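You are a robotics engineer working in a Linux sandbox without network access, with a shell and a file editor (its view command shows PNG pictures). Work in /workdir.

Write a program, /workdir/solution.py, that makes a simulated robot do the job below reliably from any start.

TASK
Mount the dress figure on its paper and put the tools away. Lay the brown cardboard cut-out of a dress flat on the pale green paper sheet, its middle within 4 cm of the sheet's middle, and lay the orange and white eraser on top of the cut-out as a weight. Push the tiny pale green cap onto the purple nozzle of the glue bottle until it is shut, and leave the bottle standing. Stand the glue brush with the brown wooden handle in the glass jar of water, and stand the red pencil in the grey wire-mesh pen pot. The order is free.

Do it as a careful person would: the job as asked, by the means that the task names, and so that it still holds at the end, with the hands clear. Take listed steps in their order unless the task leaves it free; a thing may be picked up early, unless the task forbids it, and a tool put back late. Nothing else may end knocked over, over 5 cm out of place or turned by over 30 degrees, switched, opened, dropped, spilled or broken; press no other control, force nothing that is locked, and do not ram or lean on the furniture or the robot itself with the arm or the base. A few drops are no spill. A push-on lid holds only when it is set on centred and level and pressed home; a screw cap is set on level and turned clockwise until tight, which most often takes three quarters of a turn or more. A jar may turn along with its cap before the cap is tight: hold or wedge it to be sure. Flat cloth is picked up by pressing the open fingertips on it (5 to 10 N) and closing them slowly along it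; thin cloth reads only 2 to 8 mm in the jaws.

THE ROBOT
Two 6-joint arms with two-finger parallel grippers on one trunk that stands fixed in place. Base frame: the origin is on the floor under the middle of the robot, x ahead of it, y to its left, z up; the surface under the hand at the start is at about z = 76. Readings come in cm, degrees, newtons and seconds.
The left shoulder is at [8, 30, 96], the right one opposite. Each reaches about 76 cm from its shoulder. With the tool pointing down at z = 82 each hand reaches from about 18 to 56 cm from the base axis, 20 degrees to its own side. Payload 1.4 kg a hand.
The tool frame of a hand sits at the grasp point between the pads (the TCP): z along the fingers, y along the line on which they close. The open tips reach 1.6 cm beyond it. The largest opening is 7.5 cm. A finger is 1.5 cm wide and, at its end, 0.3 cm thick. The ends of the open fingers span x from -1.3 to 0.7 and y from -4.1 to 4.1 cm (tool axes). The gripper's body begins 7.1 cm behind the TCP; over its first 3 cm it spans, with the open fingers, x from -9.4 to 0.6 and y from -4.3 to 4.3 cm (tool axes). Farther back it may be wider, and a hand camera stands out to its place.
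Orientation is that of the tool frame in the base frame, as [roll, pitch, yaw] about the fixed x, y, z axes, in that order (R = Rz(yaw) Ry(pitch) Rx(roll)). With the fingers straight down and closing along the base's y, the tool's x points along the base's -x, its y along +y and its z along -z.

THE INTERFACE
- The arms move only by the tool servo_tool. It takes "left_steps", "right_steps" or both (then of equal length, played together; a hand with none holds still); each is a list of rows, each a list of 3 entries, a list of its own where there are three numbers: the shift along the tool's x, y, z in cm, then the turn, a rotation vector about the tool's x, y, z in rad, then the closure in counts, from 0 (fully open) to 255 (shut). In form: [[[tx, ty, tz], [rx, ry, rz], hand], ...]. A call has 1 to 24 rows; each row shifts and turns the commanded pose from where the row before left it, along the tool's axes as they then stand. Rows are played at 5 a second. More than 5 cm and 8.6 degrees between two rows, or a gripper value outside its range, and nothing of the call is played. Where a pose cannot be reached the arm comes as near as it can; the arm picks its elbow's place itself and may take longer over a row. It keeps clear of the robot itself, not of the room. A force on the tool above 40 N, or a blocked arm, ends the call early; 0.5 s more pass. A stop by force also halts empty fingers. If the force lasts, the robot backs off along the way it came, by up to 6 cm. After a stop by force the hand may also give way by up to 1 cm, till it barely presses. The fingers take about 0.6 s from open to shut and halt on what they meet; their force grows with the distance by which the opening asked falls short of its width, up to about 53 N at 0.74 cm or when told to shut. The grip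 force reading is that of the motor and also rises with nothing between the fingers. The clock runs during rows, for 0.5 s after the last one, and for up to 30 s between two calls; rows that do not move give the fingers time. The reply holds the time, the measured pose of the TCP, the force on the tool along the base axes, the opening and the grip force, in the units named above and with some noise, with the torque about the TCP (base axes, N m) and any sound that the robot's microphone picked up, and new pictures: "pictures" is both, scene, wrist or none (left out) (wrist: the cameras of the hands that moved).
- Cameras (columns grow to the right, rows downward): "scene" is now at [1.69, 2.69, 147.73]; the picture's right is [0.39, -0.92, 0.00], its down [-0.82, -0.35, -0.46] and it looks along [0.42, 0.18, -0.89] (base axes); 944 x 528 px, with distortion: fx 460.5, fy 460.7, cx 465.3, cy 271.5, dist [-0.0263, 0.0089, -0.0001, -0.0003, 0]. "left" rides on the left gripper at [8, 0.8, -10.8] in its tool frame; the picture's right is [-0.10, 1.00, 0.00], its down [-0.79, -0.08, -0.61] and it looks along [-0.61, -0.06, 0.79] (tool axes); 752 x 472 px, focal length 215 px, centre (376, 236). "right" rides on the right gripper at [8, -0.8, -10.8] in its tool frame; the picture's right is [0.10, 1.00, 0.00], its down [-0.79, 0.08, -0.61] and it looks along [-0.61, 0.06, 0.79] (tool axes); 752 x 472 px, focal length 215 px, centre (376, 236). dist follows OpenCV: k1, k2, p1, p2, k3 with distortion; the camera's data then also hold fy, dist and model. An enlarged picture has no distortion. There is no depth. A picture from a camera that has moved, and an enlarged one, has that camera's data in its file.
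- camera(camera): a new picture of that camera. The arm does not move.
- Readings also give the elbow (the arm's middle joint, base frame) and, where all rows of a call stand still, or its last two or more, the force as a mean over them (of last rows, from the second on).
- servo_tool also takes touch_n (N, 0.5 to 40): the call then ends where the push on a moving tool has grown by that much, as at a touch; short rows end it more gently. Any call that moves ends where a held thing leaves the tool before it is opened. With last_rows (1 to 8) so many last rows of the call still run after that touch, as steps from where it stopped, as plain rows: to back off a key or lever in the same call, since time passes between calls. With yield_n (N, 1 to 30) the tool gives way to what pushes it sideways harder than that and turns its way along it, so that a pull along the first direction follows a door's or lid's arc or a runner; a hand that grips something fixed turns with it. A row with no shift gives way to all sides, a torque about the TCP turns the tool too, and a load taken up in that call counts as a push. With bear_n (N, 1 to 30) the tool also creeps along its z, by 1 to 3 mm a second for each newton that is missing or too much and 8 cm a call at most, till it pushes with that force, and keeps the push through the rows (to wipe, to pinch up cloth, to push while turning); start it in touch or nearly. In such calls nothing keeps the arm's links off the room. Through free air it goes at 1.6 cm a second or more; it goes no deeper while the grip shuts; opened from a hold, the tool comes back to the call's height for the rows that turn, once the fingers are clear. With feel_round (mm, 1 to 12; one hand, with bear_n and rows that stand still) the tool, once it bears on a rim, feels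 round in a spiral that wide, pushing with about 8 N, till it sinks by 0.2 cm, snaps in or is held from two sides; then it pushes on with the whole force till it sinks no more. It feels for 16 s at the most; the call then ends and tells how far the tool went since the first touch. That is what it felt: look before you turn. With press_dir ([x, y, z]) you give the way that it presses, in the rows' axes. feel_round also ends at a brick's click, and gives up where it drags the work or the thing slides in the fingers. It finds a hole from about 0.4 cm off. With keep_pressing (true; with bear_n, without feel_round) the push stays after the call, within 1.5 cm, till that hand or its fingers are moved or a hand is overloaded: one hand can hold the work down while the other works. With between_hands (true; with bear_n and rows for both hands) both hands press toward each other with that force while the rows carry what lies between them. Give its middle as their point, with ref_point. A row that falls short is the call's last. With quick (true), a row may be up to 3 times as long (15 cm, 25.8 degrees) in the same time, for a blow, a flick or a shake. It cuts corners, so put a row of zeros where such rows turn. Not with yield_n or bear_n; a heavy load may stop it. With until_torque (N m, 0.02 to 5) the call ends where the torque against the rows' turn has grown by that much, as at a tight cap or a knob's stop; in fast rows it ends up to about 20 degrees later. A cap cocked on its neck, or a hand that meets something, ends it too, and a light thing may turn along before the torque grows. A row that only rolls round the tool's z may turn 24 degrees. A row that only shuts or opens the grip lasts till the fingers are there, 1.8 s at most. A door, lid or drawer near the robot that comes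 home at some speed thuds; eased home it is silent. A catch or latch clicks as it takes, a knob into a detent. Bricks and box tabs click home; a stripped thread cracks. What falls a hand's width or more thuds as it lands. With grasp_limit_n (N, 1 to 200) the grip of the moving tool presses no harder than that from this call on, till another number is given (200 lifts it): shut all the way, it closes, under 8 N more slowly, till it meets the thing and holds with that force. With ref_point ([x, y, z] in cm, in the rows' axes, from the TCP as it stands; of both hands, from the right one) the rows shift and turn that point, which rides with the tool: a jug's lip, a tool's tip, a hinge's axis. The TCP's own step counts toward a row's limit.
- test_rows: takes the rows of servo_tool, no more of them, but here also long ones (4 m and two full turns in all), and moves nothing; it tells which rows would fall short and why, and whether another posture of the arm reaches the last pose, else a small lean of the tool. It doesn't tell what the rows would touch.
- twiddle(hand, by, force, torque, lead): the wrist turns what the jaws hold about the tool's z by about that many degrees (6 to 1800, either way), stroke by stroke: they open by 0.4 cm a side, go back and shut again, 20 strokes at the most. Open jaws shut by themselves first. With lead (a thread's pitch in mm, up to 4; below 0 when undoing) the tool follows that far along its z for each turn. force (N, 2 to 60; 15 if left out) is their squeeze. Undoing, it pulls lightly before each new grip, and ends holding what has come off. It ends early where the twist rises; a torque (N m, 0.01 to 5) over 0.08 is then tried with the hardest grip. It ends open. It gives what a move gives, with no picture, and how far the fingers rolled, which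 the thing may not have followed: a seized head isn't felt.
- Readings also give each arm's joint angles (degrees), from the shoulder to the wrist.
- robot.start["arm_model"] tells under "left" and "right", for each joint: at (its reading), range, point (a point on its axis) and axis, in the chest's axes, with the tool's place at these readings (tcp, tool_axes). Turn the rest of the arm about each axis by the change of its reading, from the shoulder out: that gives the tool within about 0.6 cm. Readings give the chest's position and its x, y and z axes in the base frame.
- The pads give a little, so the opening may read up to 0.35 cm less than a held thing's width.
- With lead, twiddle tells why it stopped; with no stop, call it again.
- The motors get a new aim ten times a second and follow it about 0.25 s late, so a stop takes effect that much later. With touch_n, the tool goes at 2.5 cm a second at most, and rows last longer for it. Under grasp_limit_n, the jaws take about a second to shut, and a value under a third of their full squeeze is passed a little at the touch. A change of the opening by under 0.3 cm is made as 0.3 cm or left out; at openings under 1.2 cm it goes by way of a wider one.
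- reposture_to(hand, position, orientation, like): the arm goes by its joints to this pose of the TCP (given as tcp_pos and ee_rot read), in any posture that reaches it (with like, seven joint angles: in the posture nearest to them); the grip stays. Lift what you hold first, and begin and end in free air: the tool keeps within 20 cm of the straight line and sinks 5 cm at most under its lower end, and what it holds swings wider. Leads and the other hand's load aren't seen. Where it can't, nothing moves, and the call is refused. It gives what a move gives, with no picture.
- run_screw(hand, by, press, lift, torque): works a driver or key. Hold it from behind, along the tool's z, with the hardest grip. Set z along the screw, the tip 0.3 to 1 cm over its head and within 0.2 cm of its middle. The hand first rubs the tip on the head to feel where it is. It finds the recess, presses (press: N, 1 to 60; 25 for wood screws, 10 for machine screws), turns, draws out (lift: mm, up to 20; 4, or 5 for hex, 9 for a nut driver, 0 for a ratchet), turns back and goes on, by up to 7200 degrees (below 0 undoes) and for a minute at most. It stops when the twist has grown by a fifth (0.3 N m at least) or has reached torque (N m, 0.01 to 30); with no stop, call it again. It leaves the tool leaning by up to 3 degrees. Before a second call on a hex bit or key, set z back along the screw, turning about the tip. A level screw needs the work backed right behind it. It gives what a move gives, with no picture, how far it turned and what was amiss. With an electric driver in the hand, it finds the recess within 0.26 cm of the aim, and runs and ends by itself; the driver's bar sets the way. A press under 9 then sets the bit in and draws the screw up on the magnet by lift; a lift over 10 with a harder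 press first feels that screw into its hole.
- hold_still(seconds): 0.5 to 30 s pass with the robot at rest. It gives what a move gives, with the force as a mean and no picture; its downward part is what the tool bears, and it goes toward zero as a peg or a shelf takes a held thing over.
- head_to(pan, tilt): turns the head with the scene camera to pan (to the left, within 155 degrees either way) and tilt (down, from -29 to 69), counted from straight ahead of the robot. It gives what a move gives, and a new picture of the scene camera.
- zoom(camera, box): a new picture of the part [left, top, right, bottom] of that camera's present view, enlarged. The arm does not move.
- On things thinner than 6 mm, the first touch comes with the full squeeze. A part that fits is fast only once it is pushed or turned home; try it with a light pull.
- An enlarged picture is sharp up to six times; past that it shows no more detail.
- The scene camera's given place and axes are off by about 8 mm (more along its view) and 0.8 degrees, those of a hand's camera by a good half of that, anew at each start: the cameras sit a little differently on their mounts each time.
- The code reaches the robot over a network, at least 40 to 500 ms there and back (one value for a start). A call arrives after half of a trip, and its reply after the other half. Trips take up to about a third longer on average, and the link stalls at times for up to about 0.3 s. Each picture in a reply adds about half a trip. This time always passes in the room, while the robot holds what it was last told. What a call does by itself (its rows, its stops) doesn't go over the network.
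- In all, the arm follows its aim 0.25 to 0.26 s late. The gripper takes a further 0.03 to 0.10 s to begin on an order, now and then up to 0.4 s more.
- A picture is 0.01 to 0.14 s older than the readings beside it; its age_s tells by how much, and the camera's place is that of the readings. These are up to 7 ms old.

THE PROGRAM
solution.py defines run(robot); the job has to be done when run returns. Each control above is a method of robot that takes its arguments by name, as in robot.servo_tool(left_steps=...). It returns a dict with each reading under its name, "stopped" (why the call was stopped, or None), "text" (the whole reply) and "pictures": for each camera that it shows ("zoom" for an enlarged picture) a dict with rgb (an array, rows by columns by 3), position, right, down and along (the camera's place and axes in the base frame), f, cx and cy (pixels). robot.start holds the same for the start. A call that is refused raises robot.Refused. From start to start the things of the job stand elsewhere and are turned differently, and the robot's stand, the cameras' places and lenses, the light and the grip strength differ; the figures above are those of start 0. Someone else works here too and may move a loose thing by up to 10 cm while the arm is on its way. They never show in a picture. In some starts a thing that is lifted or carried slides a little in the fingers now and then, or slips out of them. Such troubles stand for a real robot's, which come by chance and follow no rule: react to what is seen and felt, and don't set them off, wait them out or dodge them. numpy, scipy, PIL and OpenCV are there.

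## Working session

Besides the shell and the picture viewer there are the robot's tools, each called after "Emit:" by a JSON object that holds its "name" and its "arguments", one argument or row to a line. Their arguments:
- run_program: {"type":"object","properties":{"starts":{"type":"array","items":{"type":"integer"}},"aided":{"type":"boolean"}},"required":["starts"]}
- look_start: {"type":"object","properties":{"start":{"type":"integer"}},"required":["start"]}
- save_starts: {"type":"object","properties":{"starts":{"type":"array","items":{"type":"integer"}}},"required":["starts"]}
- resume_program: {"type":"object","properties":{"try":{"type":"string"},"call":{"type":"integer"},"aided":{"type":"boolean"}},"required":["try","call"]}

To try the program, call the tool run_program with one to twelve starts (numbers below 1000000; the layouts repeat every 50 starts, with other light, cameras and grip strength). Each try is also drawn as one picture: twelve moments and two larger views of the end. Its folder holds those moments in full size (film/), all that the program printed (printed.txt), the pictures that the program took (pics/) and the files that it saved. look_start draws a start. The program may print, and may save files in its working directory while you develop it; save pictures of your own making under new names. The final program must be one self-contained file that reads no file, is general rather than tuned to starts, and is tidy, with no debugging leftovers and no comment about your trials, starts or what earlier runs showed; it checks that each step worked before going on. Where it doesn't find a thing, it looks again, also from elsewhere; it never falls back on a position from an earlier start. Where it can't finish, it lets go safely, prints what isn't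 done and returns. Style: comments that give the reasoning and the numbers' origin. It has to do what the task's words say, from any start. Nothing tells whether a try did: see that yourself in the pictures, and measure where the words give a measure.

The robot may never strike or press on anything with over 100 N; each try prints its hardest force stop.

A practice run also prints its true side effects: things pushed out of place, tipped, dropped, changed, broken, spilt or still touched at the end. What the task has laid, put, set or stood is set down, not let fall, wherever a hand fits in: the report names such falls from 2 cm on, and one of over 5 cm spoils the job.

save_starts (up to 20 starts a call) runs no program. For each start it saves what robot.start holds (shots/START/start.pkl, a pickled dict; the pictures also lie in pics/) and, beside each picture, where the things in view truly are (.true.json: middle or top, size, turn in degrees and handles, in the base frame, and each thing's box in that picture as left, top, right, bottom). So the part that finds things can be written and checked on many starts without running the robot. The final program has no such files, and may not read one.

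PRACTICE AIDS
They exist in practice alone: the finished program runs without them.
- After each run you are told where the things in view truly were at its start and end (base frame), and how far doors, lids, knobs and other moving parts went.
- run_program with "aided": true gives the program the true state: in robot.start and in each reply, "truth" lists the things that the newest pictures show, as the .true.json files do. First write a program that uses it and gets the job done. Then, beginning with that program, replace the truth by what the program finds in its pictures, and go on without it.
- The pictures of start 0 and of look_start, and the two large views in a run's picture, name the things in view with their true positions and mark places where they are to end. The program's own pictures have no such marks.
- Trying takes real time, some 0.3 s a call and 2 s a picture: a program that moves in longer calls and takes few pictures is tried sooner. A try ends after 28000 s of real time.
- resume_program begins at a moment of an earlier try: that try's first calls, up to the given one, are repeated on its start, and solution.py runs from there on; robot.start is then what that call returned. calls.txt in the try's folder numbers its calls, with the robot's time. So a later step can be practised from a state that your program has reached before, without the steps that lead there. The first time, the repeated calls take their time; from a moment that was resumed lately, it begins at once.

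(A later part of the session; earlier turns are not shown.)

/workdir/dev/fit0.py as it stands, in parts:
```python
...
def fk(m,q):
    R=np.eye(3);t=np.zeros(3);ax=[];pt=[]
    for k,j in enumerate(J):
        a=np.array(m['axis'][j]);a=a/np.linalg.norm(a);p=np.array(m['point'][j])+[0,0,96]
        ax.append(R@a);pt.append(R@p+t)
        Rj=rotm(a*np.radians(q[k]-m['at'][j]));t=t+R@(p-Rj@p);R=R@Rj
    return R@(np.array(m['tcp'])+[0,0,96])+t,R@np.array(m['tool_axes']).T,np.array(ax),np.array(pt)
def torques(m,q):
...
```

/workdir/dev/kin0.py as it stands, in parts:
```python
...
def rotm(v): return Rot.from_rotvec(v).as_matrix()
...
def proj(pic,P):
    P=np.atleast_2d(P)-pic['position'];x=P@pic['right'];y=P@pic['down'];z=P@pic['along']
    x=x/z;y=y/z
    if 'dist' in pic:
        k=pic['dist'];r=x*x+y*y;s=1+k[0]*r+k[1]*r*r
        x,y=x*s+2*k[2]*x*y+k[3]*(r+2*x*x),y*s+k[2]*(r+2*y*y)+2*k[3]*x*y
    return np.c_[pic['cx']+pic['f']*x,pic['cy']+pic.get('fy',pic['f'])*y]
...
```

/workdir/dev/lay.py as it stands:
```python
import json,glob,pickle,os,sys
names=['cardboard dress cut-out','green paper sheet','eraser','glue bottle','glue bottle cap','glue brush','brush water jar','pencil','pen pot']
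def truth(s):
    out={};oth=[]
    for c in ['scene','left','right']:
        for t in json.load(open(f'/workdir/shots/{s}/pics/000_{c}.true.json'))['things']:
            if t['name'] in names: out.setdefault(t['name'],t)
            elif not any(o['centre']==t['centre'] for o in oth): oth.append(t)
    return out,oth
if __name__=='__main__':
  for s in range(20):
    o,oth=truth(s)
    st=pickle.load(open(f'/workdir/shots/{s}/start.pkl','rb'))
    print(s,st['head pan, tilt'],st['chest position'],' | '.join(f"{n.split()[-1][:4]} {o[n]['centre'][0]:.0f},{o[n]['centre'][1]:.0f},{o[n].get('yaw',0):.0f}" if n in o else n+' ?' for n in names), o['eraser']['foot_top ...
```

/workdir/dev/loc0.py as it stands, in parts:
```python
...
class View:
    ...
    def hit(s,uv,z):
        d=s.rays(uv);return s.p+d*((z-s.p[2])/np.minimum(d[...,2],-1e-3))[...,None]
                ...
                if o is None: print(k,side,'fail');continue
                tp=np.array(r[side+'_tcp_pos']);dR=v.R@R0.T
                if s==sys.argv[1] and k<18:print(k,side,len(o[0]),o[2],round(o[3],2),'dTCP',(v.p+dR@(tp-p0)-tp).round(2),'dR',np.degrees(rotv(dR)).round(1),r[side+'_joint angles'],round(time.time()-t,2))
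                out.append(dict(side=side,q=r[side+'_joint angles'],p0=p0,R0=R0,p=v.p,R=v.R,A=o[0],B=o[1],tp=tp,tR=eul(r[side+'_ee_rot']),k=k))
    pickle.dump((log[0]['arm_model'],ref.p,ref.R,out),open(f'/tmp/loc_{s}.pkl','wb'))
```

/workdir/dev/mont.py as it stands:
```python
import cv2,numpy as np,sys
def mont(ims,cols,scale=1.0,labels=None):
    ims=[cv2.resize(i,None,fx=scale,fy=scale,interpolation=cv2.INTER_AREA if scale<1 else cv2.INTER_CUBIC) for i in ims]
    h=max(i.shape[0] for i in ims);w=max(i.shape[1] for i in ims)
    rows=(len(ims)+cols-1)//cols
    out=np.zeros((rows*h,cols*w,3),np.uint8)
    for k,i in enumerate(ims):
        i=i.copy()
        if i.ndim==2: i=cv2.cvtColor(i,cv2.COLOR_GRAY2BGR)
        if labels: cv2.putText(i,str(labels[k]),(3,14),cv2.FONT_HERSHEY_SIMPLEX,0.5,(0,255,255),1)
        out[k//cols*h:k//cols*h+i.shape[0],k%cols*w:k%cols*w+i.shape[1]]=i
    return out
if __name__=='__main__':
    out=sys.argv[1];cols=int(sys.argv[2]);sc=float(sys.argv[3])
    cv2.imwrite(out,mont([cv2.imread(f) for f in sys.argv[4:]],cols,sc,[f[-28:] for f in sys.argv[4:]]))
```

View /tmp/m.png

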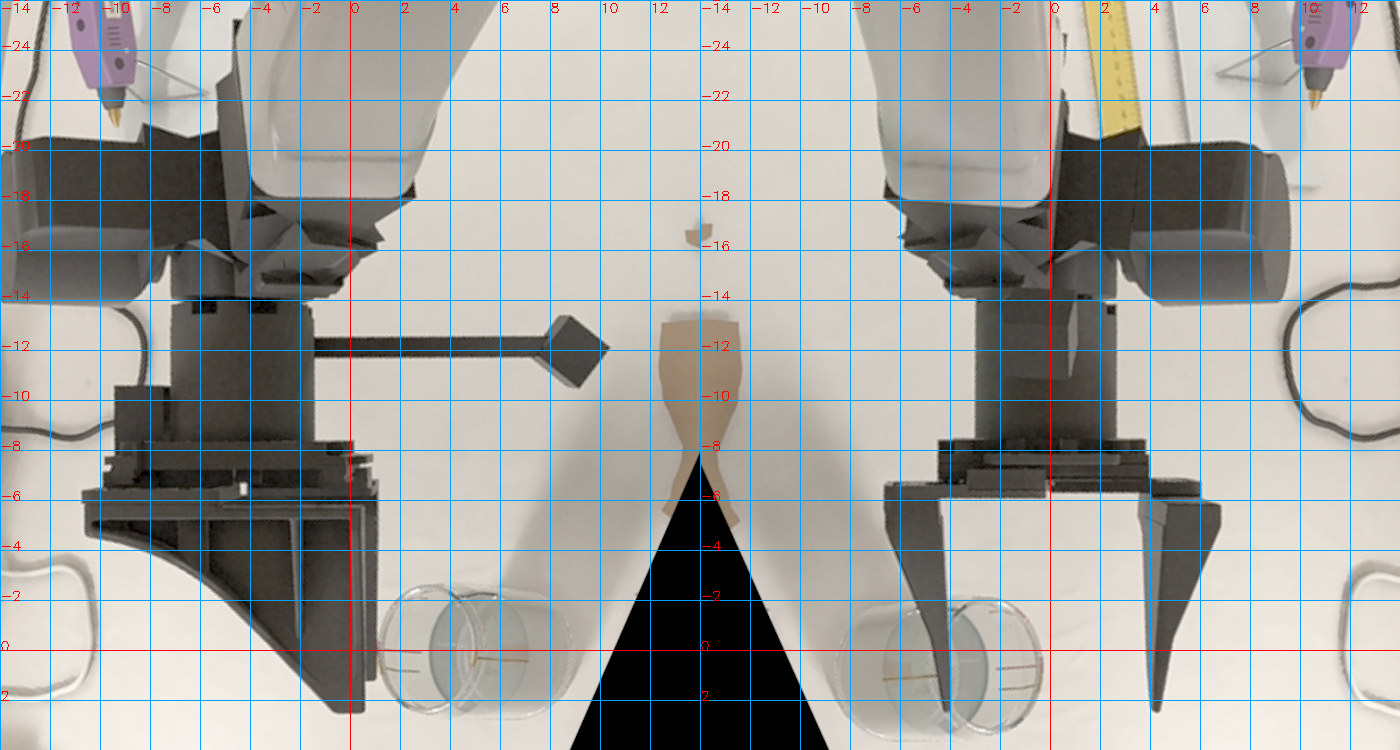

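```bash
cd /workdir; mkdir -p dev/parts
cat > dev/parts/10_kin.py <<'E'
import copy
import itertools

import cv2
import numpy as np
from scipy import ndimage
from scipy.optimize import least_squares, minimize
from scipy.spatial.transform import Rotation

# Lengths are in cm, angles in radians unless a name or a comment says degrees.
TABLE = 76.0
UP = np.array([0.0, 0.0, 1.0])
DOWN = np.diag([-1.0, 1.0, -1.0])       # the tool's axes with the fingers straight down
rad = np.radians


class Trouble(Exception):
    """A step did not work out; the job may look again and retry."""


# ---------------------------------------------------------------- geometry

def norm(v):
    return np.linalg.norm(v, axis=-1)


def unit(v):
    return np.asarray(v) / np.maximum(norm(v), 1e-9)[..., None]


def wrap(angle):
    return (angle + np.pi) % (2 * np.pi) - np.pi


def turn(axis, angle):
    """Rotation matrices about x, y or z (axis 0, 1, 2), one for each angle."""
    angle = np.asarray(angle, float)
    i, j = (axis + 1) % 3, (axis + 2) % 3
    R = np.zeros(angle.shape + (3, 3))
    R[..., axis, axis] = 1
    R[..., i, i] = R[..., j, j] = np.cos(angle)
    R[..., j, i] = np.sin(angle)
    R[..., i, j] = -np.sin(angle)
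    return R


def rot(vector):
    return Rotation.from_rotvec(vector).as_matrix()


def rotvec(R):
    return Rotation.from_matrix(R).as_rotvec()


def apply(R, v):
    """R @ v for stacks of matrices and of vectors."""
    return (R @ np.asarray(v, float)[..., None])[..., 0]


def inverse(R):
    return np.swapaxes(R, -1, -2)


def heading(yaw):
    return np.stack([np.cos(yaw), np.sin(yaw), np.zeros_like(yaw)], -1)


def grid(*axes):
    """All combinations of the values on the axes, as one flat array for each axis."""
    return [a.ravel() for a in np.meshgrid(*[np.asarray(a, float) for a in axes], indexing="ij")]


class Chain:
    """Closed-form kinematics of one arm, with the sizes of robot.start["arm_model"].

    The joints are counted alike for both arms: azimuth, shoulder, elbow, wrist pitch,
    wrist swing (0 is straight) and roll. Within the joints' ranges a pose has one solution.
    """

    USED = [0, 1, 3, 4, 5, 6]           # the readings hold a seventh joint that is fixed

    def __init__(self, start, side):
        model = start["arm_model"][side]
        mirror = 1.0 if side == "left" else -1.0
        self.sign = np.array([-mirror, 1, 1, 1, -mirror, -mirror])
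        limits = self.joints(np.transpose(model["range"]))
        self.low, self.high = limits.min(0), limits.max(0)
        at = self.joints(model["at"])
        base, shoulder, elbow, wrist, swing, _ = (np.array(model["point"])[self.USED]
                                                  + start["chest position"])
        self.base = np.array([base[0], base[1], shoulder[2]])
        self.lead = norm(shoulder - self.base)
        self.upper, self.fore = norm(elbow - shoulder), norm(wrist - elbow)
        self.bend = np.arccos((wrist - elbow)[2] / self.fore) - at[1] - at[2]
        link = apply(turn(2, at[0]) @ turn(1, at[1:4].sum()), UP)
        self.link = (swing - wrist) @ link
        tcp = np.array(model["tcp"]) + start["chest position"]
        self.tool = np.array(model["tool_axes"]) @ (tcp - wrist - self.link * link) * [1, 0, 1]

    def joints(self, readings):
        return rad(np.asarray(readings, float)[..., self.USED] - [0, 0, 0, 0, 90, 0]) * self.sign

    def skeleton(self, q):
        """Shoulder, elbow, wrist and the hand's pivot; the axes of the wrist link and the tool."""
        q = np.asarray(q, float)
        plane = turn(2, q[..., 0])
        shoulder = self.base + self.lead * plane[..., 0]
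        elbow = shoulder + self.upper * (plane @ turn(1, q[..., 1]))[..., 2]
        wrist = elbow + self.fore * (plane @ turn(1, q[..., 1] + q[..., 2] + self.bend))[..., 2]
        link = plane @ turn(1, q[..., 1:4].sum(-1))
        pivot = wrist + self.link * link[..., 2]
        return shoulder, elbow, wrist, pivot, link, link @ turn(0, q[..., 4]) @ turn(2, q[..., 5])

    def pose(self, q):
        *_, pivot, _, R = self.skeleton(q)
        return pivot + R @ self.tool, R

    def solve(self, p, R):
        """The joints for a pose; out of reach, the elbow's angle is NaN."""
        pivot = p - R @ self.tool - self.base
        azimuth = np.arctan2(pivot[..., 1], pivot[..., 0])
        M = turn(2, -azimuth) @ R
        swing = np.arcsin(np.clip(-M[..., 1, 2], -1, 1))
        pitch = np.arctan2(M[..., 0, 2], M[..., 2, 2]) % (2 * np.pi)
        roll = np.arctan2(M[..., 1, 0], M[..., 1, 1])
        out = norm(pivot[..., :2]) - self.lead - self.link * np.sin(pitch)
        up = pivot[..., 2] - self.link * np.cos(pitch)
        cosine = (out**2 + up**2 - self.upper**2 - self.fore**2) / (2 * self.upper * self.fore)
        fold = np.arccos(np.where(np.abs(cosine) <= 1, cosine, np.nan))
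        shoulder = np.arctan2(out, up) - np.arctan2(self.fore * np.sin(fold),
                                                    self.upper + self.fore * np.cos(fold))
        elbow = fold - self.bend
        return np.stack([azimuth, shoulder, elbow, pitch - shoulder - elbow, swing, roll], -1)

    def jacobian(self, q):
        """Shift and turn of the tool (6 rows) for each joint (6 columns)."""
        p, R = self.pose(q)
        ps, Rs = self.pose(q + 1e-4 * np.eye(6))
        return np.hstack([ps - p, rotvec(Rs @ R.T)]).T / 1e-4

    def read(self, reply, side):
        """The motors' angles. Joints are read to 0.1 degrees only; the TCP's 0.1 mm sharpens them."""
        q = self.joints(reply[side + "_joint angles"])
        miss = np.array(reply[side + "_tcp_pos"]) - self.pose(q)[0]
        J = self.jacobian(q)[:3]
        return q + J.T @ np.linalg.solve(J @ J.T + 100 * np.eye(3), miss)
E
cat > dev/t_kin.py <<'E'
exec(open('/workdir/dev/parts/10_kin.py').read())
import pickle
np.set_printoptions(suppress=True,precision=2,linewidth=200)
for s in (0,1,5):
  log=pickle.load(open(f'/workdir/runs/006_start{s}/log.pkl','rb'))
  for side in ('left','right'):
    c=Chain(log[0],side);E=[];P=[];prev=None;lag=[]
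    if s==0: print(vars(c))
    for r in log:
        if 'cmd' in r and r['cmd'][0]==side:
            q=c.joints(r[side+'_joint angles']);p,R=c.pose(q)
            E.append(np.r_[p-r[side+'_tcp_pos'],np.degrees(rotvec(R@Rotation.from_euler('xyz',r[side+'_ee_rot'],degrees=True).as_matrix().T)),np.degrees(c.solve(p,R)-q)])
            qc=c.solve(r['cmd'][1],r['cmd'][2])
            if prev is not None and np.abs(qc-prev).max()>0.01: lag.append(np.degrees(qc-c.read(r,side))*np.sign(qc-prev))
            prev=qc
    print(s,side,np.abs(E).max(0),'lag',np.median(lag,0),np.std(lag,0))
# plate
import sys; sys.path.insert(0,'/workdir/dev')
from loc0 import View
log=pickle.load(open(f'/workdir/runs/006_start1/log.pkl','rb'))
v=View([r for r in log[1:] if 'scene' in r.get('pictures',{})][0]['pictures']['scene'])
cv2.imwrite('/tmp/m.png',v.rgb[...,::-1])
E
python3 dev/t_kin.py
```

```text
{'sign': array([-1.,  1.,  1.,  1., -1., -1.]), 'low': array([-3.02, -1.54,  0.03, -1.54, -1.54, -2.06]), 'high': array([2.58, 2.06, 3.05, 1.54, 1.54, 2.06]), 'base': array([ 6.02, 29.99, 96.01]), 'lead': np.float64(2.000024999843752), 'upper': np.float64(26.399208321462975), 'fore': np.float64(25.22121725849092), 'bend': np.float64(-0.24026755139343847), 'link': np.float64(7.40655010966874), 'tool': array([ 4.39,  0.  , 16.63])}
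0 left [0.07 0.05 0.06 0.1  0.1  0.1  0.   0.   0.   0.   0.   0.  ] lag [0.15 0.51 0.23 0.34 0.07 0.26] [0.17 0.44 0.5  0.29 0.18 0.24]
{'sign': array([1., 1., 1., 1., 1., 1.]), 'low': array([-2.58, -1.54,  0.03, -1.54, -1.54, -2.06]), 'high': array([3.02, 2.06, 3.05, 1.54, 1.54, 2.06]), 'base': array([  6.02, -30.01,  96.01]), 'lead': np.float64(2.0), 'upper': np.float64(26.399071953385032), 'fore': np.float64(25.22522150546948), 'bend': np.float64(-0.2405185485124337), 'link': np.float64(7.405401382408445), 'tool': array([ 4.4 , -0.  , 16.63])}
0 right [0.06 0.04 0.07 0.1  0.1  0.1  0.   0.   0.   0.   0.   0.  ] lag [0.16 0.59 0.11 0.19 0.   0.16] [0.12 0.61 0.7  1.43 0.22 0.21]
1 left [0.05 0.05 0.05 0.09 0.12 0.1  0.   0.   0.   0.   0.   0.  ] lag [0.12 0.42 0.16 0.28 0.   0.26] [0.15 0.51 0.66 0.38 0.26 0.26]
1 right [0.06 0.05 0.05 0.09 0.13 0.1  0.   0.   0.   0.   0.   0.  ] lag [0.05 0.59 0.06 0.17 0.   0.36] [0.19 0.59 0.78 0.42 0.26 0.26]
5 left [0.06 0.04 0.06 0.06 0.14 0.1  0.   0.   0.   0.   0.   0.  ] lag [0.25 0.49 0.31 0.12 0.02 0.28] [0.17 0.55 0.66 0.34 0.23 0.23]
5 right [0.05 0.05 0.06 0.12 0.1  0.1  0.   0.   0.   0.   0.   0.  ] lag [0.31 0.38 0.26 0.14 0.   0.36] [0.15 0.63 0.78 0.44 0.29 0.24]
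```

View /tmp/m.png

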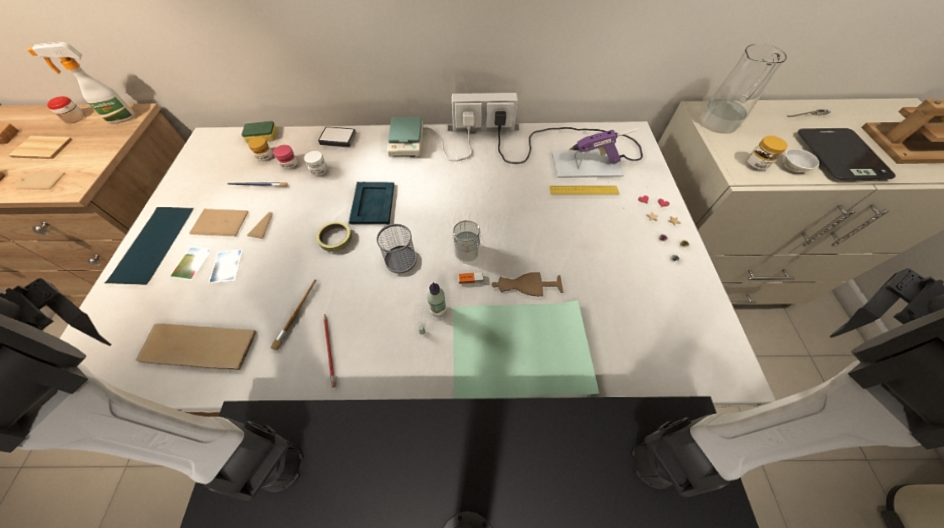

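```bash
cd /workdir/dev; cat > col.py <<'E'
from loc0 import *
from lay import *
np.set_printoptions(suppress=True,precision=2,linewidth=200)
log=pickle.load(open(f'/workdir/runs/006_start1/log.pkl','rb'))
v=View([r for r in log[1:] if 'scene' in r.get('pictures',{})][0]['pictures']['scene']);v.p=v.p+[1.2,-0.2,1.5];v.R=rotm(np.radians([.54,.48,.1]))@v.R
for z in (86,88,89.3): print(z,v.hit([[225,401],[710,396],[182,527],[760,527]],z).round(1).tolist())
S={}
for s in range(50):
    st=pickle.load(open(f'/workdir/shots/{s}/start.pkl','rb'));pic=st['pictures']['scene'];v=View(pic)
    T={t['name']:t for t in json.load(open(f'/workdir/shots/{s}/pics/000_scene.true.json'))['things']}
    from kin0 import proj
    d=[np.reshape(T[n]['box'],(2,2)).mean(0)-0.5-proj(pic,T[n]['centre'])[0] for n in ('eraser','pencil','glue bottle cap','cardboard dress cut-out','glue brush') if n in T and 'box' in T[n]]
    d=np.median(d,0)
    L=np.log(pic['rgb'].astype(np.float32)+8)
    def samp(P):
        uv=(proj(pic,P)+d).astype(np.float32)
        return cv2.remap(L,uv[None,:,0],uv[None,:,1],cv2.INTER_LINEAR)[0]
    X,Y=np.meshgrid(np.arange(30,70.),np.arange(-25,25.));t=samp(np.c_[X.ravel(),Y.ravel(),76+0*X.ravel()])
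    t=t[t.mean(1)>np.median(t.mean(1))-0.15];sat=np.mean(t.max(1)>np.log(258));t2=t[t.max(1)<np.log(255)]
    wh=np.median(t2-t2.mean(1)[:,None],0)+np.median(t.mean(1))
    S.setdefault('white',[]).append(np.r_[np.exp(wh.mean())-8,wh[1]-(wh[0]+wh[2])/2,wh[0]-wh[2],sat])
    def add(k,n,off):
        if n in T and 'box' in T[n]:
            yw=np.radians(T[n].get('yaw',0));R=rotm([0,0,yw])
            c=np.median(samp(np.array(T[n]['centre'])+np.array(off,float)@R.T),0)-wh
            S.setdefault(k,[]).append([c.mean(),c[1]-(c[0]+c[2])/2,c[0]-c[2]])
    add('sheet','green paper sheet',[[5,y,0] for y in range(-10,11)])
    add('cut','cardboard dress cut-out',[[0,y,0.1] for y in (-2,-1,0,1)])
    add('er+','eraser',[[1.2,0,.6],[1.8,0,.6],[1.5,.4,.6]]);add('er-','eraser',[[-1.2,0,.6],[-1.8,0,.6],[-1.5,.4,.6]])
    add('cap','glue bottle cap',[[0,0,0],[0,0,.5],[0,0,-.3]])
    add('collar','glue bottle',[[0,0,3.2],[0,0,3.6],[0,0,4]])
    add('pencil','pencil',[[x,0,0] for x in range(-5,5)])
    add('handle','glue brush',[[x,0,0] for x in range(-4,3)])
    add('ferrule','glue brush',[[5.2,0,0],[5.8,0,0]])
    add('bristle','glue brush',[[8,0,0],[8.3,0,0]])
    add('water','brush water jar',[[x,y,0] for x in (-1,0,1) for y in (-1,0,1)])
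    add('potbase','pen pot',[[x,y,-4.5] for x in (-1,0,1) for y in (-1,0,1)])
    add('potmesh','pen pot',[[x,y,4.5] for x in (-1,0,1) for y in (-1,0,1)])
for k,a in S.items(): print(k.ljust(8),len(a),*np.percentile(a,[2,10,50,90,98],axis=0).T)
E
python3 col.py
```

```text
86 [[16.2, 43.2, 86.0], [17.2, -42.9, 86.0], [-1.9, 43.0, 86.0], [-1.5, -43.4, 86.0]]
88 [[15.8, 41.9, 88.0], [16.7, -41.5, 88.0], [-1.7, 41.7, 88.0], [-1.3, -42.0, 88.0]]
89.3 [[15.6, 41.0, 89.3], [16.5, -40.6, 89.3], [-1.6, 40.8, 89.3], [-1.2, -41.2, 89.3]]
white    50 [163.32 169.09 194.59 220.73 233.1 ] [0.   0.01 0.03 0.05 0.05] [-0.02  0.05  0.09  0.15  0.16] [0.   0.   0.   0.14 0.34]
sheet    50 [-0.34 -0.18 -0.11 -0.06 -0.05] [0.12 0.13 0.14 0.14 0.15] [-0.12 -0.12 -0.09 -0.04 -0.01]
cut      50 [-0.95 -0.81 -0.73 -0.66 -0.63] [0.02 0.02 0.03 0.04 0.04] [0.23 0.43 0.45 0.46 0.47]
er+      50 [-0.69 -0.55 -0.18 -0.01  0.03] [-0.04 -0.02 -0.    0.01  0.02] [-0.01 -0.    0.03  0.27  0.89]
er-      50 [-1.35 -1.14 -0.91 -0.66 -0.53] [-0.07  0.03  0.13  0.2   0.27] [0.34 0.89 1.51 1.73 1.89]
cap      50 [-0.64 -0.48 -0.32 -0.24 -0.18] [0.05 0.06 0.07 0.08 0.09] [-0.06 -0.03  0.02  0.1   0.11]
collar   50 [-1.58 -1.48 -1.29 -1.19 -1.12] [-0.24 -0.23 -0.2  -0.16 -0.13] [-0.12 -0.11 -0.07 -0.02  0.01]
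pencil   50 [-1.5  -1.28 -0.94 -0.64 -0.4 ] [-0.45 -0.39 -0.31 -0.19 -0.04] [0.11 0.46 0.71 0.93 1.14]
handle   50 [-1.57 -1.27 -0.62 -0.23 -0.08] [-0.01  0.    0.04  0.06  0.09] [0.08 0.13 0.49 0.61 0.68]
ferrule  50 [-1.87 -1.07 -0.42  0.07  0.12] [-0.02 -0.01  0.    0.01  0.02] [-0.06 -0.04  0.02  0.12  0.2 ]
bristle  50 [-1.69 -1.08 -0.54 -0.38 -0.31] [0.01 0.03 0.08 0.1  0.1 ] [0.02 0.17 0.5  0.56 0.58]
water    50 [-0.62 -0.59 -0.51 -0.47 -0.44] [0.   0.01 0.03 0.05 0.05] [-0.05 -0.02  0.    0.04  0.07]
potbase  50 [-0.76 -0.68 -0.63 -0.57 -0.54] [-0.03 -0.02 -0.01 -0.01 -0.  ] [-0.08 -0.07 -0.06 -0.04 -0.03]
potmesh  50 [-1.18 -0.22 -0.1  -0.03  0.  ] [-0.01 -0.01 -0.    0.01  0.02] [-0.06 -0.03 -0.01  0.01  0.05]
```

```bash
cd /workdir; cat > dev/parts/20_calib.py <<'E'


# ---------------------------------------------------------------- pictures and calibration

class View:
    """A picture without distortion. `place` gives the camera's pose as now calibrated."""

    def __init__(self, picture, place, arm=None):
        self.rgb, self.place, self.arm = picture["rgb"], place, arm
        self.f = np.array([picture["f"], picture.get("fy", picture["f"])], float)
        self.c = np.array([picture["cx"], picture["cy"]], float)
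        self.size = np.array(self.rgb.shape[1::-1])
        if np.any(picture.get("dist", 0)):
            K = np.array([[self.f[0], 0, self.c[0]], [0, self.f[1], self.c[1]], [0, 0, 1]])
            self.rgb = cv2.undistort(self.rgb, K, np.array(picture["dist"], float))
        self.update()

    def update(self):
        self.p, self.R = self.place()

    def project(self, points):
        local = (np.asarray(points) - self.p) @ self.R
        return local[..., :2] / np.maximum(local[..., 2:], 1e-3) * self.f + self.c

    def local_rays(self, pixels):
        xy = (np.asarray(pixels, float) - self.c) / self.f
        return np.concatenate([xy, np.ones_like(xy[..., :1])], -1)

    def hit(self, pixels, z):
        """Where the pixels' rays meet the height z."""
        rays = self.local_rays(pixels) @ self.R.T
        return self.p + rays * ((z - self.p[2]) / np.minimum(rays[..., 2], -1e-3))[..., None]

    def holds(self, pixels, margin=0):
        return np.all((pixels >= margin) & (pixels <= self.size - 1 - margin), -1)

    def pixels(self):
        return np.stack(np.meshgrid(np.arange(self.size[0]), np.arange(self.size[1])), -1)


def camera_pose(picture):
    u, _, vt = np.linalg.svd(np.column_stack([picture[k] for k in ("right", "down", "along")]))
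    return np.array(picture["position"], float), u @ vt


def sample(image, pixels, border=0.0):
    """Bilinear samples of an image at an array of pixels of any shape."""
    flat = np.clip(pixels, -9999, 9999).reshape(-1, 2).astype(np.float32)
    padded = np.resize(flat, (-(-len(flat) // 1024), 1024, 2))      # remap limits a side's length
    out = cv2.remap(image, padded, None, cv2.INTER_LINEAR, borderValue=(border,) * 4)
    return out.reshape((-1,) + image.shape[2:])[:len(flat)].reshape(pixels.shape[:-1] + image.shape[2:])


def blur(image, sigma):
    return cv2.GaussianBlur(image, (0, 0), sigma)


def texture(rgb):
    """Band-passed log colour, which the cameras' gains and casts drop out of."""
    level = np.log(rgb.astype(np.float32) + 25)
    return blur(level, 1.0) - blur(level, 4.0)


class Calibration:
    """Finds where the hands and cameras truly are.

    The hands lie several degrees from their readings, mostly by an offset in each joint.
    Corners seen by the scene camera are found again in the hands' pictures, and one bundle
    adjustment fits the joints' offsets, the cameras' mounts and the corners' heights to them.
    The fingertips, which a hand's camera always sees, tie its mount to the hand.
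    """

    # x holds the scene camera's shift and turn, then for each arm six joint offsets and its
    # camera's shift and turn. Their spreads are those that the interface states.
    SPREAD = np.r_[[0.8, 0.8, 1.2], rad([0.8] * 3),
                   np.tile(np.r_[rad([1.5, 1, 1, 3, 3, 3]), [0.4] * 3, rad([0.4] * 3)], 2)]
    PATCH = 11                          # half the side of a matched patch, in pixels

    def __init__(self, arms):
        self.arms, self.x = arms, np.zeros(30)
        self.reference, self.sightings, self.tips = None, [], []

    def share(self, arm, x=None):
        first = 6 + 12 * self.arms.index(arm)
        return (self.x if x is None else x)[first:first + 12]

    def scene_pose(self, given, x=None):
        x = self.x if x is None else x
        return given[0] + given[1] @ x[:3], given[1] @ rot(x[3:6])

    def mount(self, arm, x=None):
        share = self.share(arm, x)
        return arm.mount[0] + share[6:9], arm.mount[1] @ rot(share[9:])

    def hand_camera_pose(self, arm, motors, x=None):
        p, R = arm.chain.pose(motors + self.share(arm, x)[:6])
        shift, axes = self.mount(arm, x)
        return p + R @ shift, R @ axes

    def set_reference(self, view, given):
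        """Picks the landmarks: strong corners in the part of the table that the arms reach."""
        self.reference, self.given = view, given
        tex = texture(view.rgb)
        strength = sum(cv2.cornerMinEigenVal(tex[..., k], 5) for k in range(3))
        ground = view.hit(view.pixels(), TABLE)
        strength *= (ground[..., 0] > 20) & (norm(ground[..., :2]) < 105) & view.holds(view.pixels(), 12)
        peaks = np.argwhere((strength == cv2.dilate(strength, np.ones((9, 9)))) & (strength > 2e-4))
        self.corners = peaks[np.argsort(-strength[tuple(peaks.T)])][:300, ::-1].astype(float)
        self.heights = np.full(len(self.corners), 0.2)

    def landmarks(self, x, heights):
        p, R = self.scene_pose(self.given, x)
        rays = self.reference.local_rays(self.corners) @ R.T
        return p + rays * ((TABLE + heights - p[2]) / rays[:, 2])[:, None]

    def match(self, view, reach):
        """Finds the landmarks in a hand's picture, within `reach` pixels of where they are due."""
        self.reference.update()
        view.update()
        expected = texture(sample(self.reference.rgb, self.reference.project(view.hit(view.pixels(), TABLE))))
        seen, r = texture(view.rgb), self.PATCH
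        flat = self.reference.hit(self.corners, TABLE)
        sources, due = view.project(flat), view.project(self.landmarks(self.x, self.heights))
        # Past 3.5 camera heights the table is seen too flatly; the gripper fills the lower middle.
        usable = (view.holds(sources, r + 1) & view.holds(due, r + 2)
                  & (norm(flat - view.p) < 3.5 * (view.p[2] - TABLE))
                  & ~((due[:, 1] > view.c[1] - 20) & (np.abs(due[:, 0] - view.c[0]) < 180)))
        ids, pixels = [], []
        for i in np.flatnonzero(usable):
            u, v = np.rint(sources[i]).astype(int)
            left, top = np.maximum(np.rint(due[i]).astype(int) - r - reach, 0)
            window = seen[top:top + 2 * (r + reach) + 1, left:left + 2 * (r + reach) + 1]
            fit = cv2.matchTemplate(window, expected[v - r:v + r + 1, u - r:u + r + 1], cv2.TM_CCOEFF_NORMED)
            _, best, _, (a, b) = cv2.minMaxLoc(fit)
            if best > 0.65 and 0 < a < fit.shape[1] - 1 and 0 < b < fit.shape[0] - 1:
                before, after = fit[[b, b - 1], [a - 1, a]], fit[[b, b + 1], [a + 1, a]]
                fraction = 0.5 * (before - after) / (before + after - 2 * best - 1e-9)
                ids.append(i)
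                pixels.append(fraction + [left + a + r, top + b + r] + sources[i] - [u, v])
        return np.array(ids, int), np.reshape(pixels, (-1, 2))

    def agreeing(self, view, ids, pixels):
        """Keeps the matches that one turn of the camera, of under 12 degrees, explains."""
        due = unit(self.landmarks(self.x, self.heights)[ids] - view.p)
        seen = unit(view.local_rays(pixels) @ view.R.T)
        best = np.zeros(len(ids), bool)
        for pair in np.random.default_rng(0).integers(max(len(ids), 1), size=(150 * (len(ids) > 5), 2)):
            if due[pair[0]] @ due[pair[1]] < 0.99:
                guess = Rotation.align_vectors(due[pair], seen[pair])[0]
                close = norm(guess.apply(seen) - due) < 0.03
                if guess.magnitude() < rad(12) and close.sum() > best.sum():
                    best = close
        return ids[best], pixels[best]

    def start(self, views):
        """The first fit: a wide search, then two narrow ones as the estimate settles."""
        for reach, slack in ((40, 6.0), (10, 2.0), (4, 1.0)):
            self.sightings = []
            for view in views:
                found = self.match(view, reach)
                self.sightings.append((view, *(self.agreeing(view, *found) if reach > 10 else found)))
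            self.adjust(slack)

    def add(self, view):
        self.sightings.append((view, *self.match(view, 5)))
        self.adjust(1.0, rounds=3)

    def misses(self, x, heights):
        """Pixel errors of all sightings of landmarks, then of the fingertips."""
        landmarks, out = self.landmarks(x, heights), []
        for arm in self.arms:
            own = [s for s in self.sightings if s[0].arm is arm]
            poses = self.hand_camera_pose(arm, np.reshape([s[0].motors for s in own], (-1, 6)), x)
            for (view, ids, pixels), p, R in zip(own, *poses):
                local = (landmarks[ids] - p) @ R
                out.append(local[:, :2] / local[:, 2:] * view.f + view.c - pixels)
        for view, points, pixels in self.tips:
            shift, axes = self.mount(view.arm, x)
            local = (points - shift) @ axes
            out.append(local[:, :2] / local[:, 2:] * view.f + view.c - pixels)
        return np.vstack(out)

    def adjust(self, slack, rounds=8):
        """Gauss-Newton with Cauchy weights, so that moved, tall or mismatched corners drop out."""
        ids = np.concatenate([s[1] for arm in self.arms for s in self.sightings if s[0].arm is arm])
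        n = len(self.x)
        for _ in range(rounds):
            miss = self.misses(self.x, self.heights)
            J = np.zeros((len(miss), 2, n + len(self.heights)))
            for k, step in enumerate(np.diag(self.SPREAD * 1e-3)):
                J[..., k] = (self.misses(self.x + step, self.heights) - miss) / step[k]
            rise = (self.misses(self.x, self.heights + 1e-3) - miss) / 1e-3
            J[np.arange(len(ids)), :, n + ids] = rise[:len(ids)]
            weight = 1 / (1 + (norm(miss) / slack) ** 2) / slack**2
            weight[len(ids):] = 4.0
            # Most corners lie on the table or on thin things; a few stand well above it.
            over = self.heights - 0.15
            prior = np.r_[self.SPREAD**-2.0, 1 / (0.2**2 + 0.5 * np.maximum(over, 0) ** 2)]
            J, weight = J.reshape(-1, J.shape[2]), np.repeat(weight, 2)
            step = np.linalg.solve(J.T @ (J * weight[:, None]) + np.diag(prior),
                                   J.T @ (weight * miss.ravel()) + prior * np.r_[self.x, over])
            self.x, self.heights = self.x - step[:n], self.heights - step[n:]
        self.reference.update()
        for view, _, _ in self.sightings:
            view.update()

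    def support(self, arm):
        """How many sightings by this hand's camera the fit meets within 1.5 pixels."""
        landmarks = self.landmarks(self.x, self.heights)
        return sum(int(np.sum(norm(view.project(landmarks[ids]) - pixels) < 1.5))
                   for view, ids, pixels in self.sightings if view.arm is arm)
E
cat > dev/parts/30_motion.py <<'E'


# ---------------------------------------------------------------- moving the arms

class Arm:
    """One arm's state. `motors` are its readings; `q` and `pose` are corrected by the calibration."""

    # A joint stays put till its command leads it by about this much (friction against a soft servo).
    PLAY = rad([0.2, 0.45, 0.35, 0.25, 0.1, 0.25])

    def __init__(self, rig, side):
        start = rig.robot.start
        self.rig, self.side, self.chain = rig, side, Chain(start, side)
        self.motors = self.chain.read(start, side)
        p, R = self.chain.pose(self.motors)
        eye, axes = camera_pose(start["pictures"][side])
        self.mount = R.T @ (eye - p), R.T @ axes
        self.lead = np.zeros(6)         # by how much the command leads the motors
        self.grip = 0

    @property
    def offset(self):
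        return self.rig.calibration.share(self)[:6]

    @property
    def q(self):
        return self.motors + self.offset

    @property
    def pose(self):
        return self.chain.pose(self.q)

    def reading(self, name):
        return np.array(self.rig.reply[f"{self.side}_{name}"])

    def rows(self, path, pace):
        """Rows through the joint waypoints, eased in and out; also the command's whole change.

        At pace 1 a row is 4 cm or 7 degrees (the limits are 5 cm and 8.6 degrees). Each joint's
        command is put ahead by its play, in the direction in which it is to move.
        """
        path = np.vstack([self.motors, np.reshape(path, (-1, 6)) - self.offset])
        dense = np.vstack([path[:1]] + [np.linspace(a, b, 13)[1:] for a, b in zip(path, path[1:])])
        p, R = self.chain.pose(dense)
        turns = np.maximum(norm(rotvec(inverse(R[:-1]) @ R[1:])), np.abs(np.diff(dense, axis=0)).max(1))
        length = np.r_[0, np.cumsum(np.maximum(norm(np.diff(p, axis=0)) / 4, turns / rad(7)) / pace + 1e-9)]
        shares = np.ones(int(np.ceil(length[-1] + 1.5)) if length[-1] > 1 else 1)
        if len(shares) > 2:
            shares[[0, -1]] = 0.45, 0.3
        marks = np.r_[0, np.cumsum(shares)] / shares.sum() * length[-1]
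        aims = np.column_stack([np.interp(marks, length, joint) for joint in dense.T])
        commands, lead = [self.motors + self.lead], self.lead
        for before, aim in zip(aims, aims[1:]):
            pull = np.clip(np.abs(aim - before) / rad(0.05), 0, 1)
            lead = np.clip(lead + pull * (self.PLAY * np.sign(aim - before) - lead), -self.PLAY, self.PLAY)
            commands.append(aim + lead)
        p, R = self.chain.pose(np.array(commands))
        shifts, turns = apply(inverse(R[:-1]), np.diff(p, axis=0)), rotvec(inverse(R[:-1]) @ R[1:])
        return [[s.tolist(), t.tolist(), self.grip] for s, t in zip(shifts, turns)], commands[-1]

    def still(self, count):
        return [[[0, 0, 0], [0, 0, 0], self.grip]] * count


class Rig:
    """The robot with its calibration: plays joint paths and takes pictures."""

    def __init__(self, robot):
        self.robot, self.reply = robot, robot.start
        self.arms = [Arm(self, "left"), Arm(self, "right")]
        self.calibration = Calibration(self.arms)

    def note(self, reply, commands=()):
        """Takes in a reply's readings; `commands` are where the moved arms were told to be."""
        self.reply, commands = reply, dict(commands)
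        for arm in self.arms:
            command = commands.get(arm, arm.motors + arm.lead)
            arm.motors = arm.chain.read(reply, arm.side)
            arm.lead = command - arm.motors

    def play(self, paths, pace=1.0, rest=0, pressing=False, **options):
        """Moves the arms in `paths` together. Returns False if the robot cut the move short.

        In free air a command leads by the play at most, so what is beyond that is forgotten;
        in a press it is kept, so that the next move takes the load off first.
        """
        made = {arm: arm.rows(path, pace) for arm, path in paths.items()}
        count = max(len(rows) for rows, _ in made.values()) + rest
        rows = {arm: rows + arm.still(count - len(rows)) for arm, (rows, _) in made.items()}
        for part in np.array_split(np.arange(count), -(-count // 24)):
            reply = self.robot.servo_tool(
                **{arm.side + "_steps": rows[arm][part[0]:part[-1] + 1] for arm in paths}, **options)
            whole = not reply["stopped"] and "out of reach" not in reply["text"]
            if not whole:
                break
        self.note(reply, {arm: command for arm, (_, command) in made.items()})
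        for arm in paths:
            if not whole:               # the robot has put its command back to where the arm is
                arm.lead = np.zeros(6)
            elif not pressing:
                arm.lead = np.clip(arm.lead, -arm.PLAY, arm.PLAY)
        return whole

    def scene_view(self, picture):
        given = camera_pose(picture)
        return View(picture, lambda: self.calibration.scene_pose(given))

    def hand_view(self, arm, picture):
        motors = arm.motors
        view = View(picture, lambda: self.calibration.hand_camera_pose(arm, motors), arm)
        view.motors = motors
        return view
E
cat > dev/e4.py <<'E'

import pickle
class Rec:
    def __init__(s,r): s.r=r;s.start=r.start;s.log=[('start',{},r.start)];s.Refused=r.Refused
    def __getattr__(s,n):
        def f(**k):
            o=getattr(s.r,n)(**k);s.log.append((n,k,o));return o
        return f
def tool(az,tilt,swing,roll): return turn(2,rad(az))@turn(1,np.pi-rad(tilt))@turn(0,rad(swing))@turn(2,rad(roll))
SURVEY=[(0,34,98,0,0,-45),(28,27,95,-15,0,10),(18,48,95,15,-20,-85),(-20,42,101,12,20,-105),(22,38,95,-10,25,55),(5,52,99,30,0,-30)]
EXTRA=[(0,40,99,10,-65,-90),(0,40,99,10,65,90),(5,36,98,-30,0,0),(0,42,101,10,-60,90),(10,50,100,55,0,-90)]
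def run(robot):
    np.set_printoptions(suppress=True,precision=2,linewidth=200)
    robot=Rec(robot);rig=Rig(robot);L,R=rig.arms
    def posture(az,r,z,tilt,swing,roll):
        Rm=tool(az,tilt,swing,roll);q=R.chain.solve(np.r_[R.chain.base[:2],z]+r*heading(rad(az)),Rm)
        assert np.all(q>R.chain.low+.03) and np.all(q<R.chain.high-.03),(az,r,np.degrees(q))
        return q
    def both(q,**k): return rig.play({R:[q],L:[q*[-1,1,1,1,-1,-1]]},rest=1,**k)
    ok=[both(posture(0,34,98,0,0,0)),both(posture(-75,31,99,0,0,0))]
    robot.head_to(pan=0,tilt=58)
    for box in ([157,100,472,276],[472,100,787,276],[157,250,472,426],[472,250,787,426]): robot.zoom(camera='scene',box=box)
    for p in SURVEY+(EXTRA if 'truth' in robot.start else []):
        ok.append(both(posture(*p),pictures='wrist'))
        if p==SURVEY[1]:
            for s in ('left','right'): robot.zoom(camera=s,box=[282,160,470,278])
    if 'truth' in robot.start:
      both(posture(0,38,96,0,0,0))
      Z=[[0,0,0],[0,0,0],0]
      for arm in rig.arms:
        c=arm.motors.copy();out=[]
        for d in [3]+[-0.25]*10+[0.25]*10:
            p0,R0=arm.chain.pose(c);c=c+rad(d)*np.array([1,1,-1,1,1,1]);p1,R1=arm.chain.pose(c)
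            r=robot.servo_tool(**{arm.side+'_steps':[[(R0.T@(p1-p0)).tolist(),rotvec(R0.T@R1).tolist(),0]]})
            out.append(np.degrees(c-arm.chain.read(r,arm.side))*[1,1,-1,1,1,1])
        out=np.array(out);print('half width',(out[-1]-out[10])/2,'step',out[1:8,1],out[1:8,3])
    print(ok)
    pickle.dump(robot.log,open('log.pkl','wb'))
E
cat dev/parts/[123]0_*.py dev/e4.py > solution.py; cat > /tmp/t.py <<'E'
exec(open('/workdir/solution.py').read())
st=pickle.load(open('/workdir/shots/0/start.pkl','rb'));c=Chain(st,'right')
for az,r,z,tilt,swing,roll in SURVEY+EXTRA+[(-75,31,99,0,0,0)]:
    p=np.r_[c.base[:2],z]+r*heading(rad(az));Rm=tool(az,tilt,swing,roll)
    print(np.degrees(c.solve(p,Rm)).round(),p.round(),(p+Rm@[8,0,-11]).round(),(Rm@[-.6,0,.8]).round(1))
E
python3 /tmp/t.py
```

```text
[  5.  22.  78.  80.   0. -40.] [ 40. -30.  98.] [ 34. -36. 109.] [ 0.4  0.4 -0.8]
[27. 23. 88. 84.  0.  9.] [ 30. -17.  95.] [ 25. -18. 108.] [ 0.4  0.1 -0.9]
[ 16.  34.  67.  64. -21. -87.] [ 52. -15.  95.] [ 53. -27. 102.] [-0.1  0.9 -0.5]
[ -6.  25.  74.  74.  22. -90.] [ 45. -44. 101.] [ 44. -47. 114.] [ 0.1  0.2 -1. ]
[27. 43. 54. 95. 24. 60.] [ 41. -16.  95.] [ 34.  -7. 103.] [ 0.5 -0.6 -0.6]
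[  8.  39.  53.  58.   1. -28.] [ 58. -25.  99.] [ 47. -30. 105.] [ 0.8  0.4 -0.4]
[ -19.   39.   65.  105.  -62. -133.] [ 46. -30.  99.] [ 46. -43.  96.] [-0.   1.   0.2]
[ 19.  39.  65. 105.  62. 133.] [ 46. -30.  99.] [ 46. -17.  96.] [-0.  -1.   0.2]
[ 5. nan nan nan  0. -0.] [ 42. -27.  98.] [ 40. -27. 112.] [ 0.1  0.  -1. ]
[-22.  51.  54. 101. -57.  48.] [ 48. -30. 101.] [ 46. -36. 113.] [ 0.2  0.4 -0.9]
[ 17.  10. 112.   3.   6. -86.] [ 55. -21. 100.] [ 48. -31. 106.] [ 0.5  0.7 -0.5]
[-75.  18.  81.  81.  -0.   0.] [ 14. -60.  99.] [ 12. -52. 110.] [ 0.2 -0.6 -0.8]
```

```bash
cd /workdir; cat > /tmp/t.py <<'E'
exec(open('/workdir/solution.py').read())
st=pickle.load(open('/workdir/shots/0/start.pkl','rb'));c=Chain(st,'right')
rng=np.random.default_rng(0)
LM=np.c_[rng.uniform(25,85,70),rng.uniform(-55,45,70),np.full(70,76.)]
Rm=np.array([[0.1,-0.79,-0.61],[1,0.08,0.06],[0,-0.61,0.79]]);u,_,vt=np.linalg.svd(Rm);Rm=u@vt
def px(q,x):
    p,R=c.pose(q+x[:6]);e=p+R@(np.array([8,-.8,-10.8])+x[6:9]);Rc=R@Rm@rot(x[9:12])
    l=((LM-[50,0,76])@rot(x[15:18]).T+[50,0,76]+x[12:15]-e)@Rc
    return l[:,:2]/l[:,2:]*215,l,e
S=np.r_[rad([1.5,1,1,3,3,3]),[.07]*3,rad([.4]*3),[1,1,.15],rad([.2,.2,.8])]
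C=[]
while len(C)<1500:
    q=np.round(rng.uniform([-25,-5,30,20,-40,-105],[40,60,120,84,40,105])/5)*5;q[3]=min(q[3],80);qq=rad(q)
    p,R=c.pose(qq);pts=np.array([[0,0,1.6],[0,4,1.6],[0,-4,1.6],[-9.7,6,-5],[-9.7,-6,-5],[10,0,-11]])@R.T+p
    if pts[:,2].min()<93 or pts[:,1].max()>-9 or pts[:,0].min()<22 or pts[:,2].min()>102: continue
    uv,l,e=px(qq,np.zeros(18))
    vis=(l[:,2]>1)&(abs(uv[:,0])<360)&(abs(uv[:,1])<220)&~((uv[:,1]>-20)&(abs(uv[:,0])<180))&(norm(l)<3.2*(e[2]-76))
    if vis.sum()<22: continue
    J=np.stack([(px(qq,np.eye(18)[k]*S[k]*1e-3)[0]-uv)[vis].ravel()*1e3 for k in range(18)],1)
    # a view as a whole is good to ~0.1 degree only
    N=np.stack([(px(qq,np.eye(18)[k]*1e-5)[0]-uv)[vis].ravel()*1e5*rad(0.1) for k in range(6)],1)
    C.append((q,J.T@np.linalg.solve(np.eye(len(J))*2+N@N.T,J),vis.sum(),p))
G=[]
for az,r,t,ro in [(20,40,0,0),(35,50,15,60),(10,58,25,-60),(40,30,0,-80),(30,42,0,90)]:
    q=c.solve(np.r_[c.base[:2],78]+r*heading(rad(az)),tool(az,t,0,ro));p,R=c.pose(q);g=[]
    for k in range(18):
        x=np.eye(18)[k]*S[k]*1e-3;p1,R1=c.pose(q+x[:6]);g.append(np.r_[p1-p-x[12:15]-np.cross(x[15:],p-[50,0,76]),(rotvec(R1@R.T)-x[15:])*15]*1e3)
    G.append(np.array(g).T)
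G=np.vstack(G)
def cost(I): return np.trace(G@np.linalg.solve(I+np.eye(18),G.T))/5
for n in (4,5,6):
    sel=list(range(n))
    for it in range(3):
        for i in range(n):
            I=sum(C[j][1] for k,j in enumerate(sel) if k!=i);sel[i]=int(np.argmin([cost(I+a[1]) for a in C]))
    print(n,np.sqrt(cost(sum(C[j][1] for j in sel))))
    for j in sel: print('  ',C[j][0].astype(int).tolist(),C[j][2],C[j][3].round())
E
python3 /tmp/t.py
```

```text
4 0.1860868184500099
   [15, 50, 30, 75, 15, 45] 22 [ 57. -18. 100.]
   [35, 0, 115, 60, 20, -85] 39 [ 35. -22.  96.]
   [10, 10, 110, 75, -30, 60] 37 [ 27. -14.  96.]
   [5, 50, 45, 50, -40, -55] 31 [ 63. -17.  97.]
5 0.16852350636927904
   [35, 0, 115, 60, 20, -85] 39 [ 35. -22.  96.]
   [-15, 15, 110, 80, -35, 50] 36 [ 30. -24.  96.]
   [5, 30, 85, 20, -35, -35] 26 [ 58. -18.  96.]
   [35, 10, 100, 60, 40, 30] 30 [ 37. -19.  97.]
   [-5, 50, 30, 80, 5, -70] 29 [ 57. -40. 100.]
6 0.15762444113012672
   [35, 5, 115, 65, 35, -70] 32 [ 34. -26.  97.]
   [-15, 15, 110, 80, -35, 50] 36 [ 30. -24.  96.]
   [35, 10, 100, 60, 40, 30] 30 [ 37. -19.  97.]
   [5, 30, 85, 20, -35, -35] 26 [ 58. -18.  96.]
   [-5, 50, 30, 80, 5, -70] 29 [ 57. -40. 100.]
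   [0, 50, 50, 60, -30, 90] 23 [ 60. -18.  96.]
```

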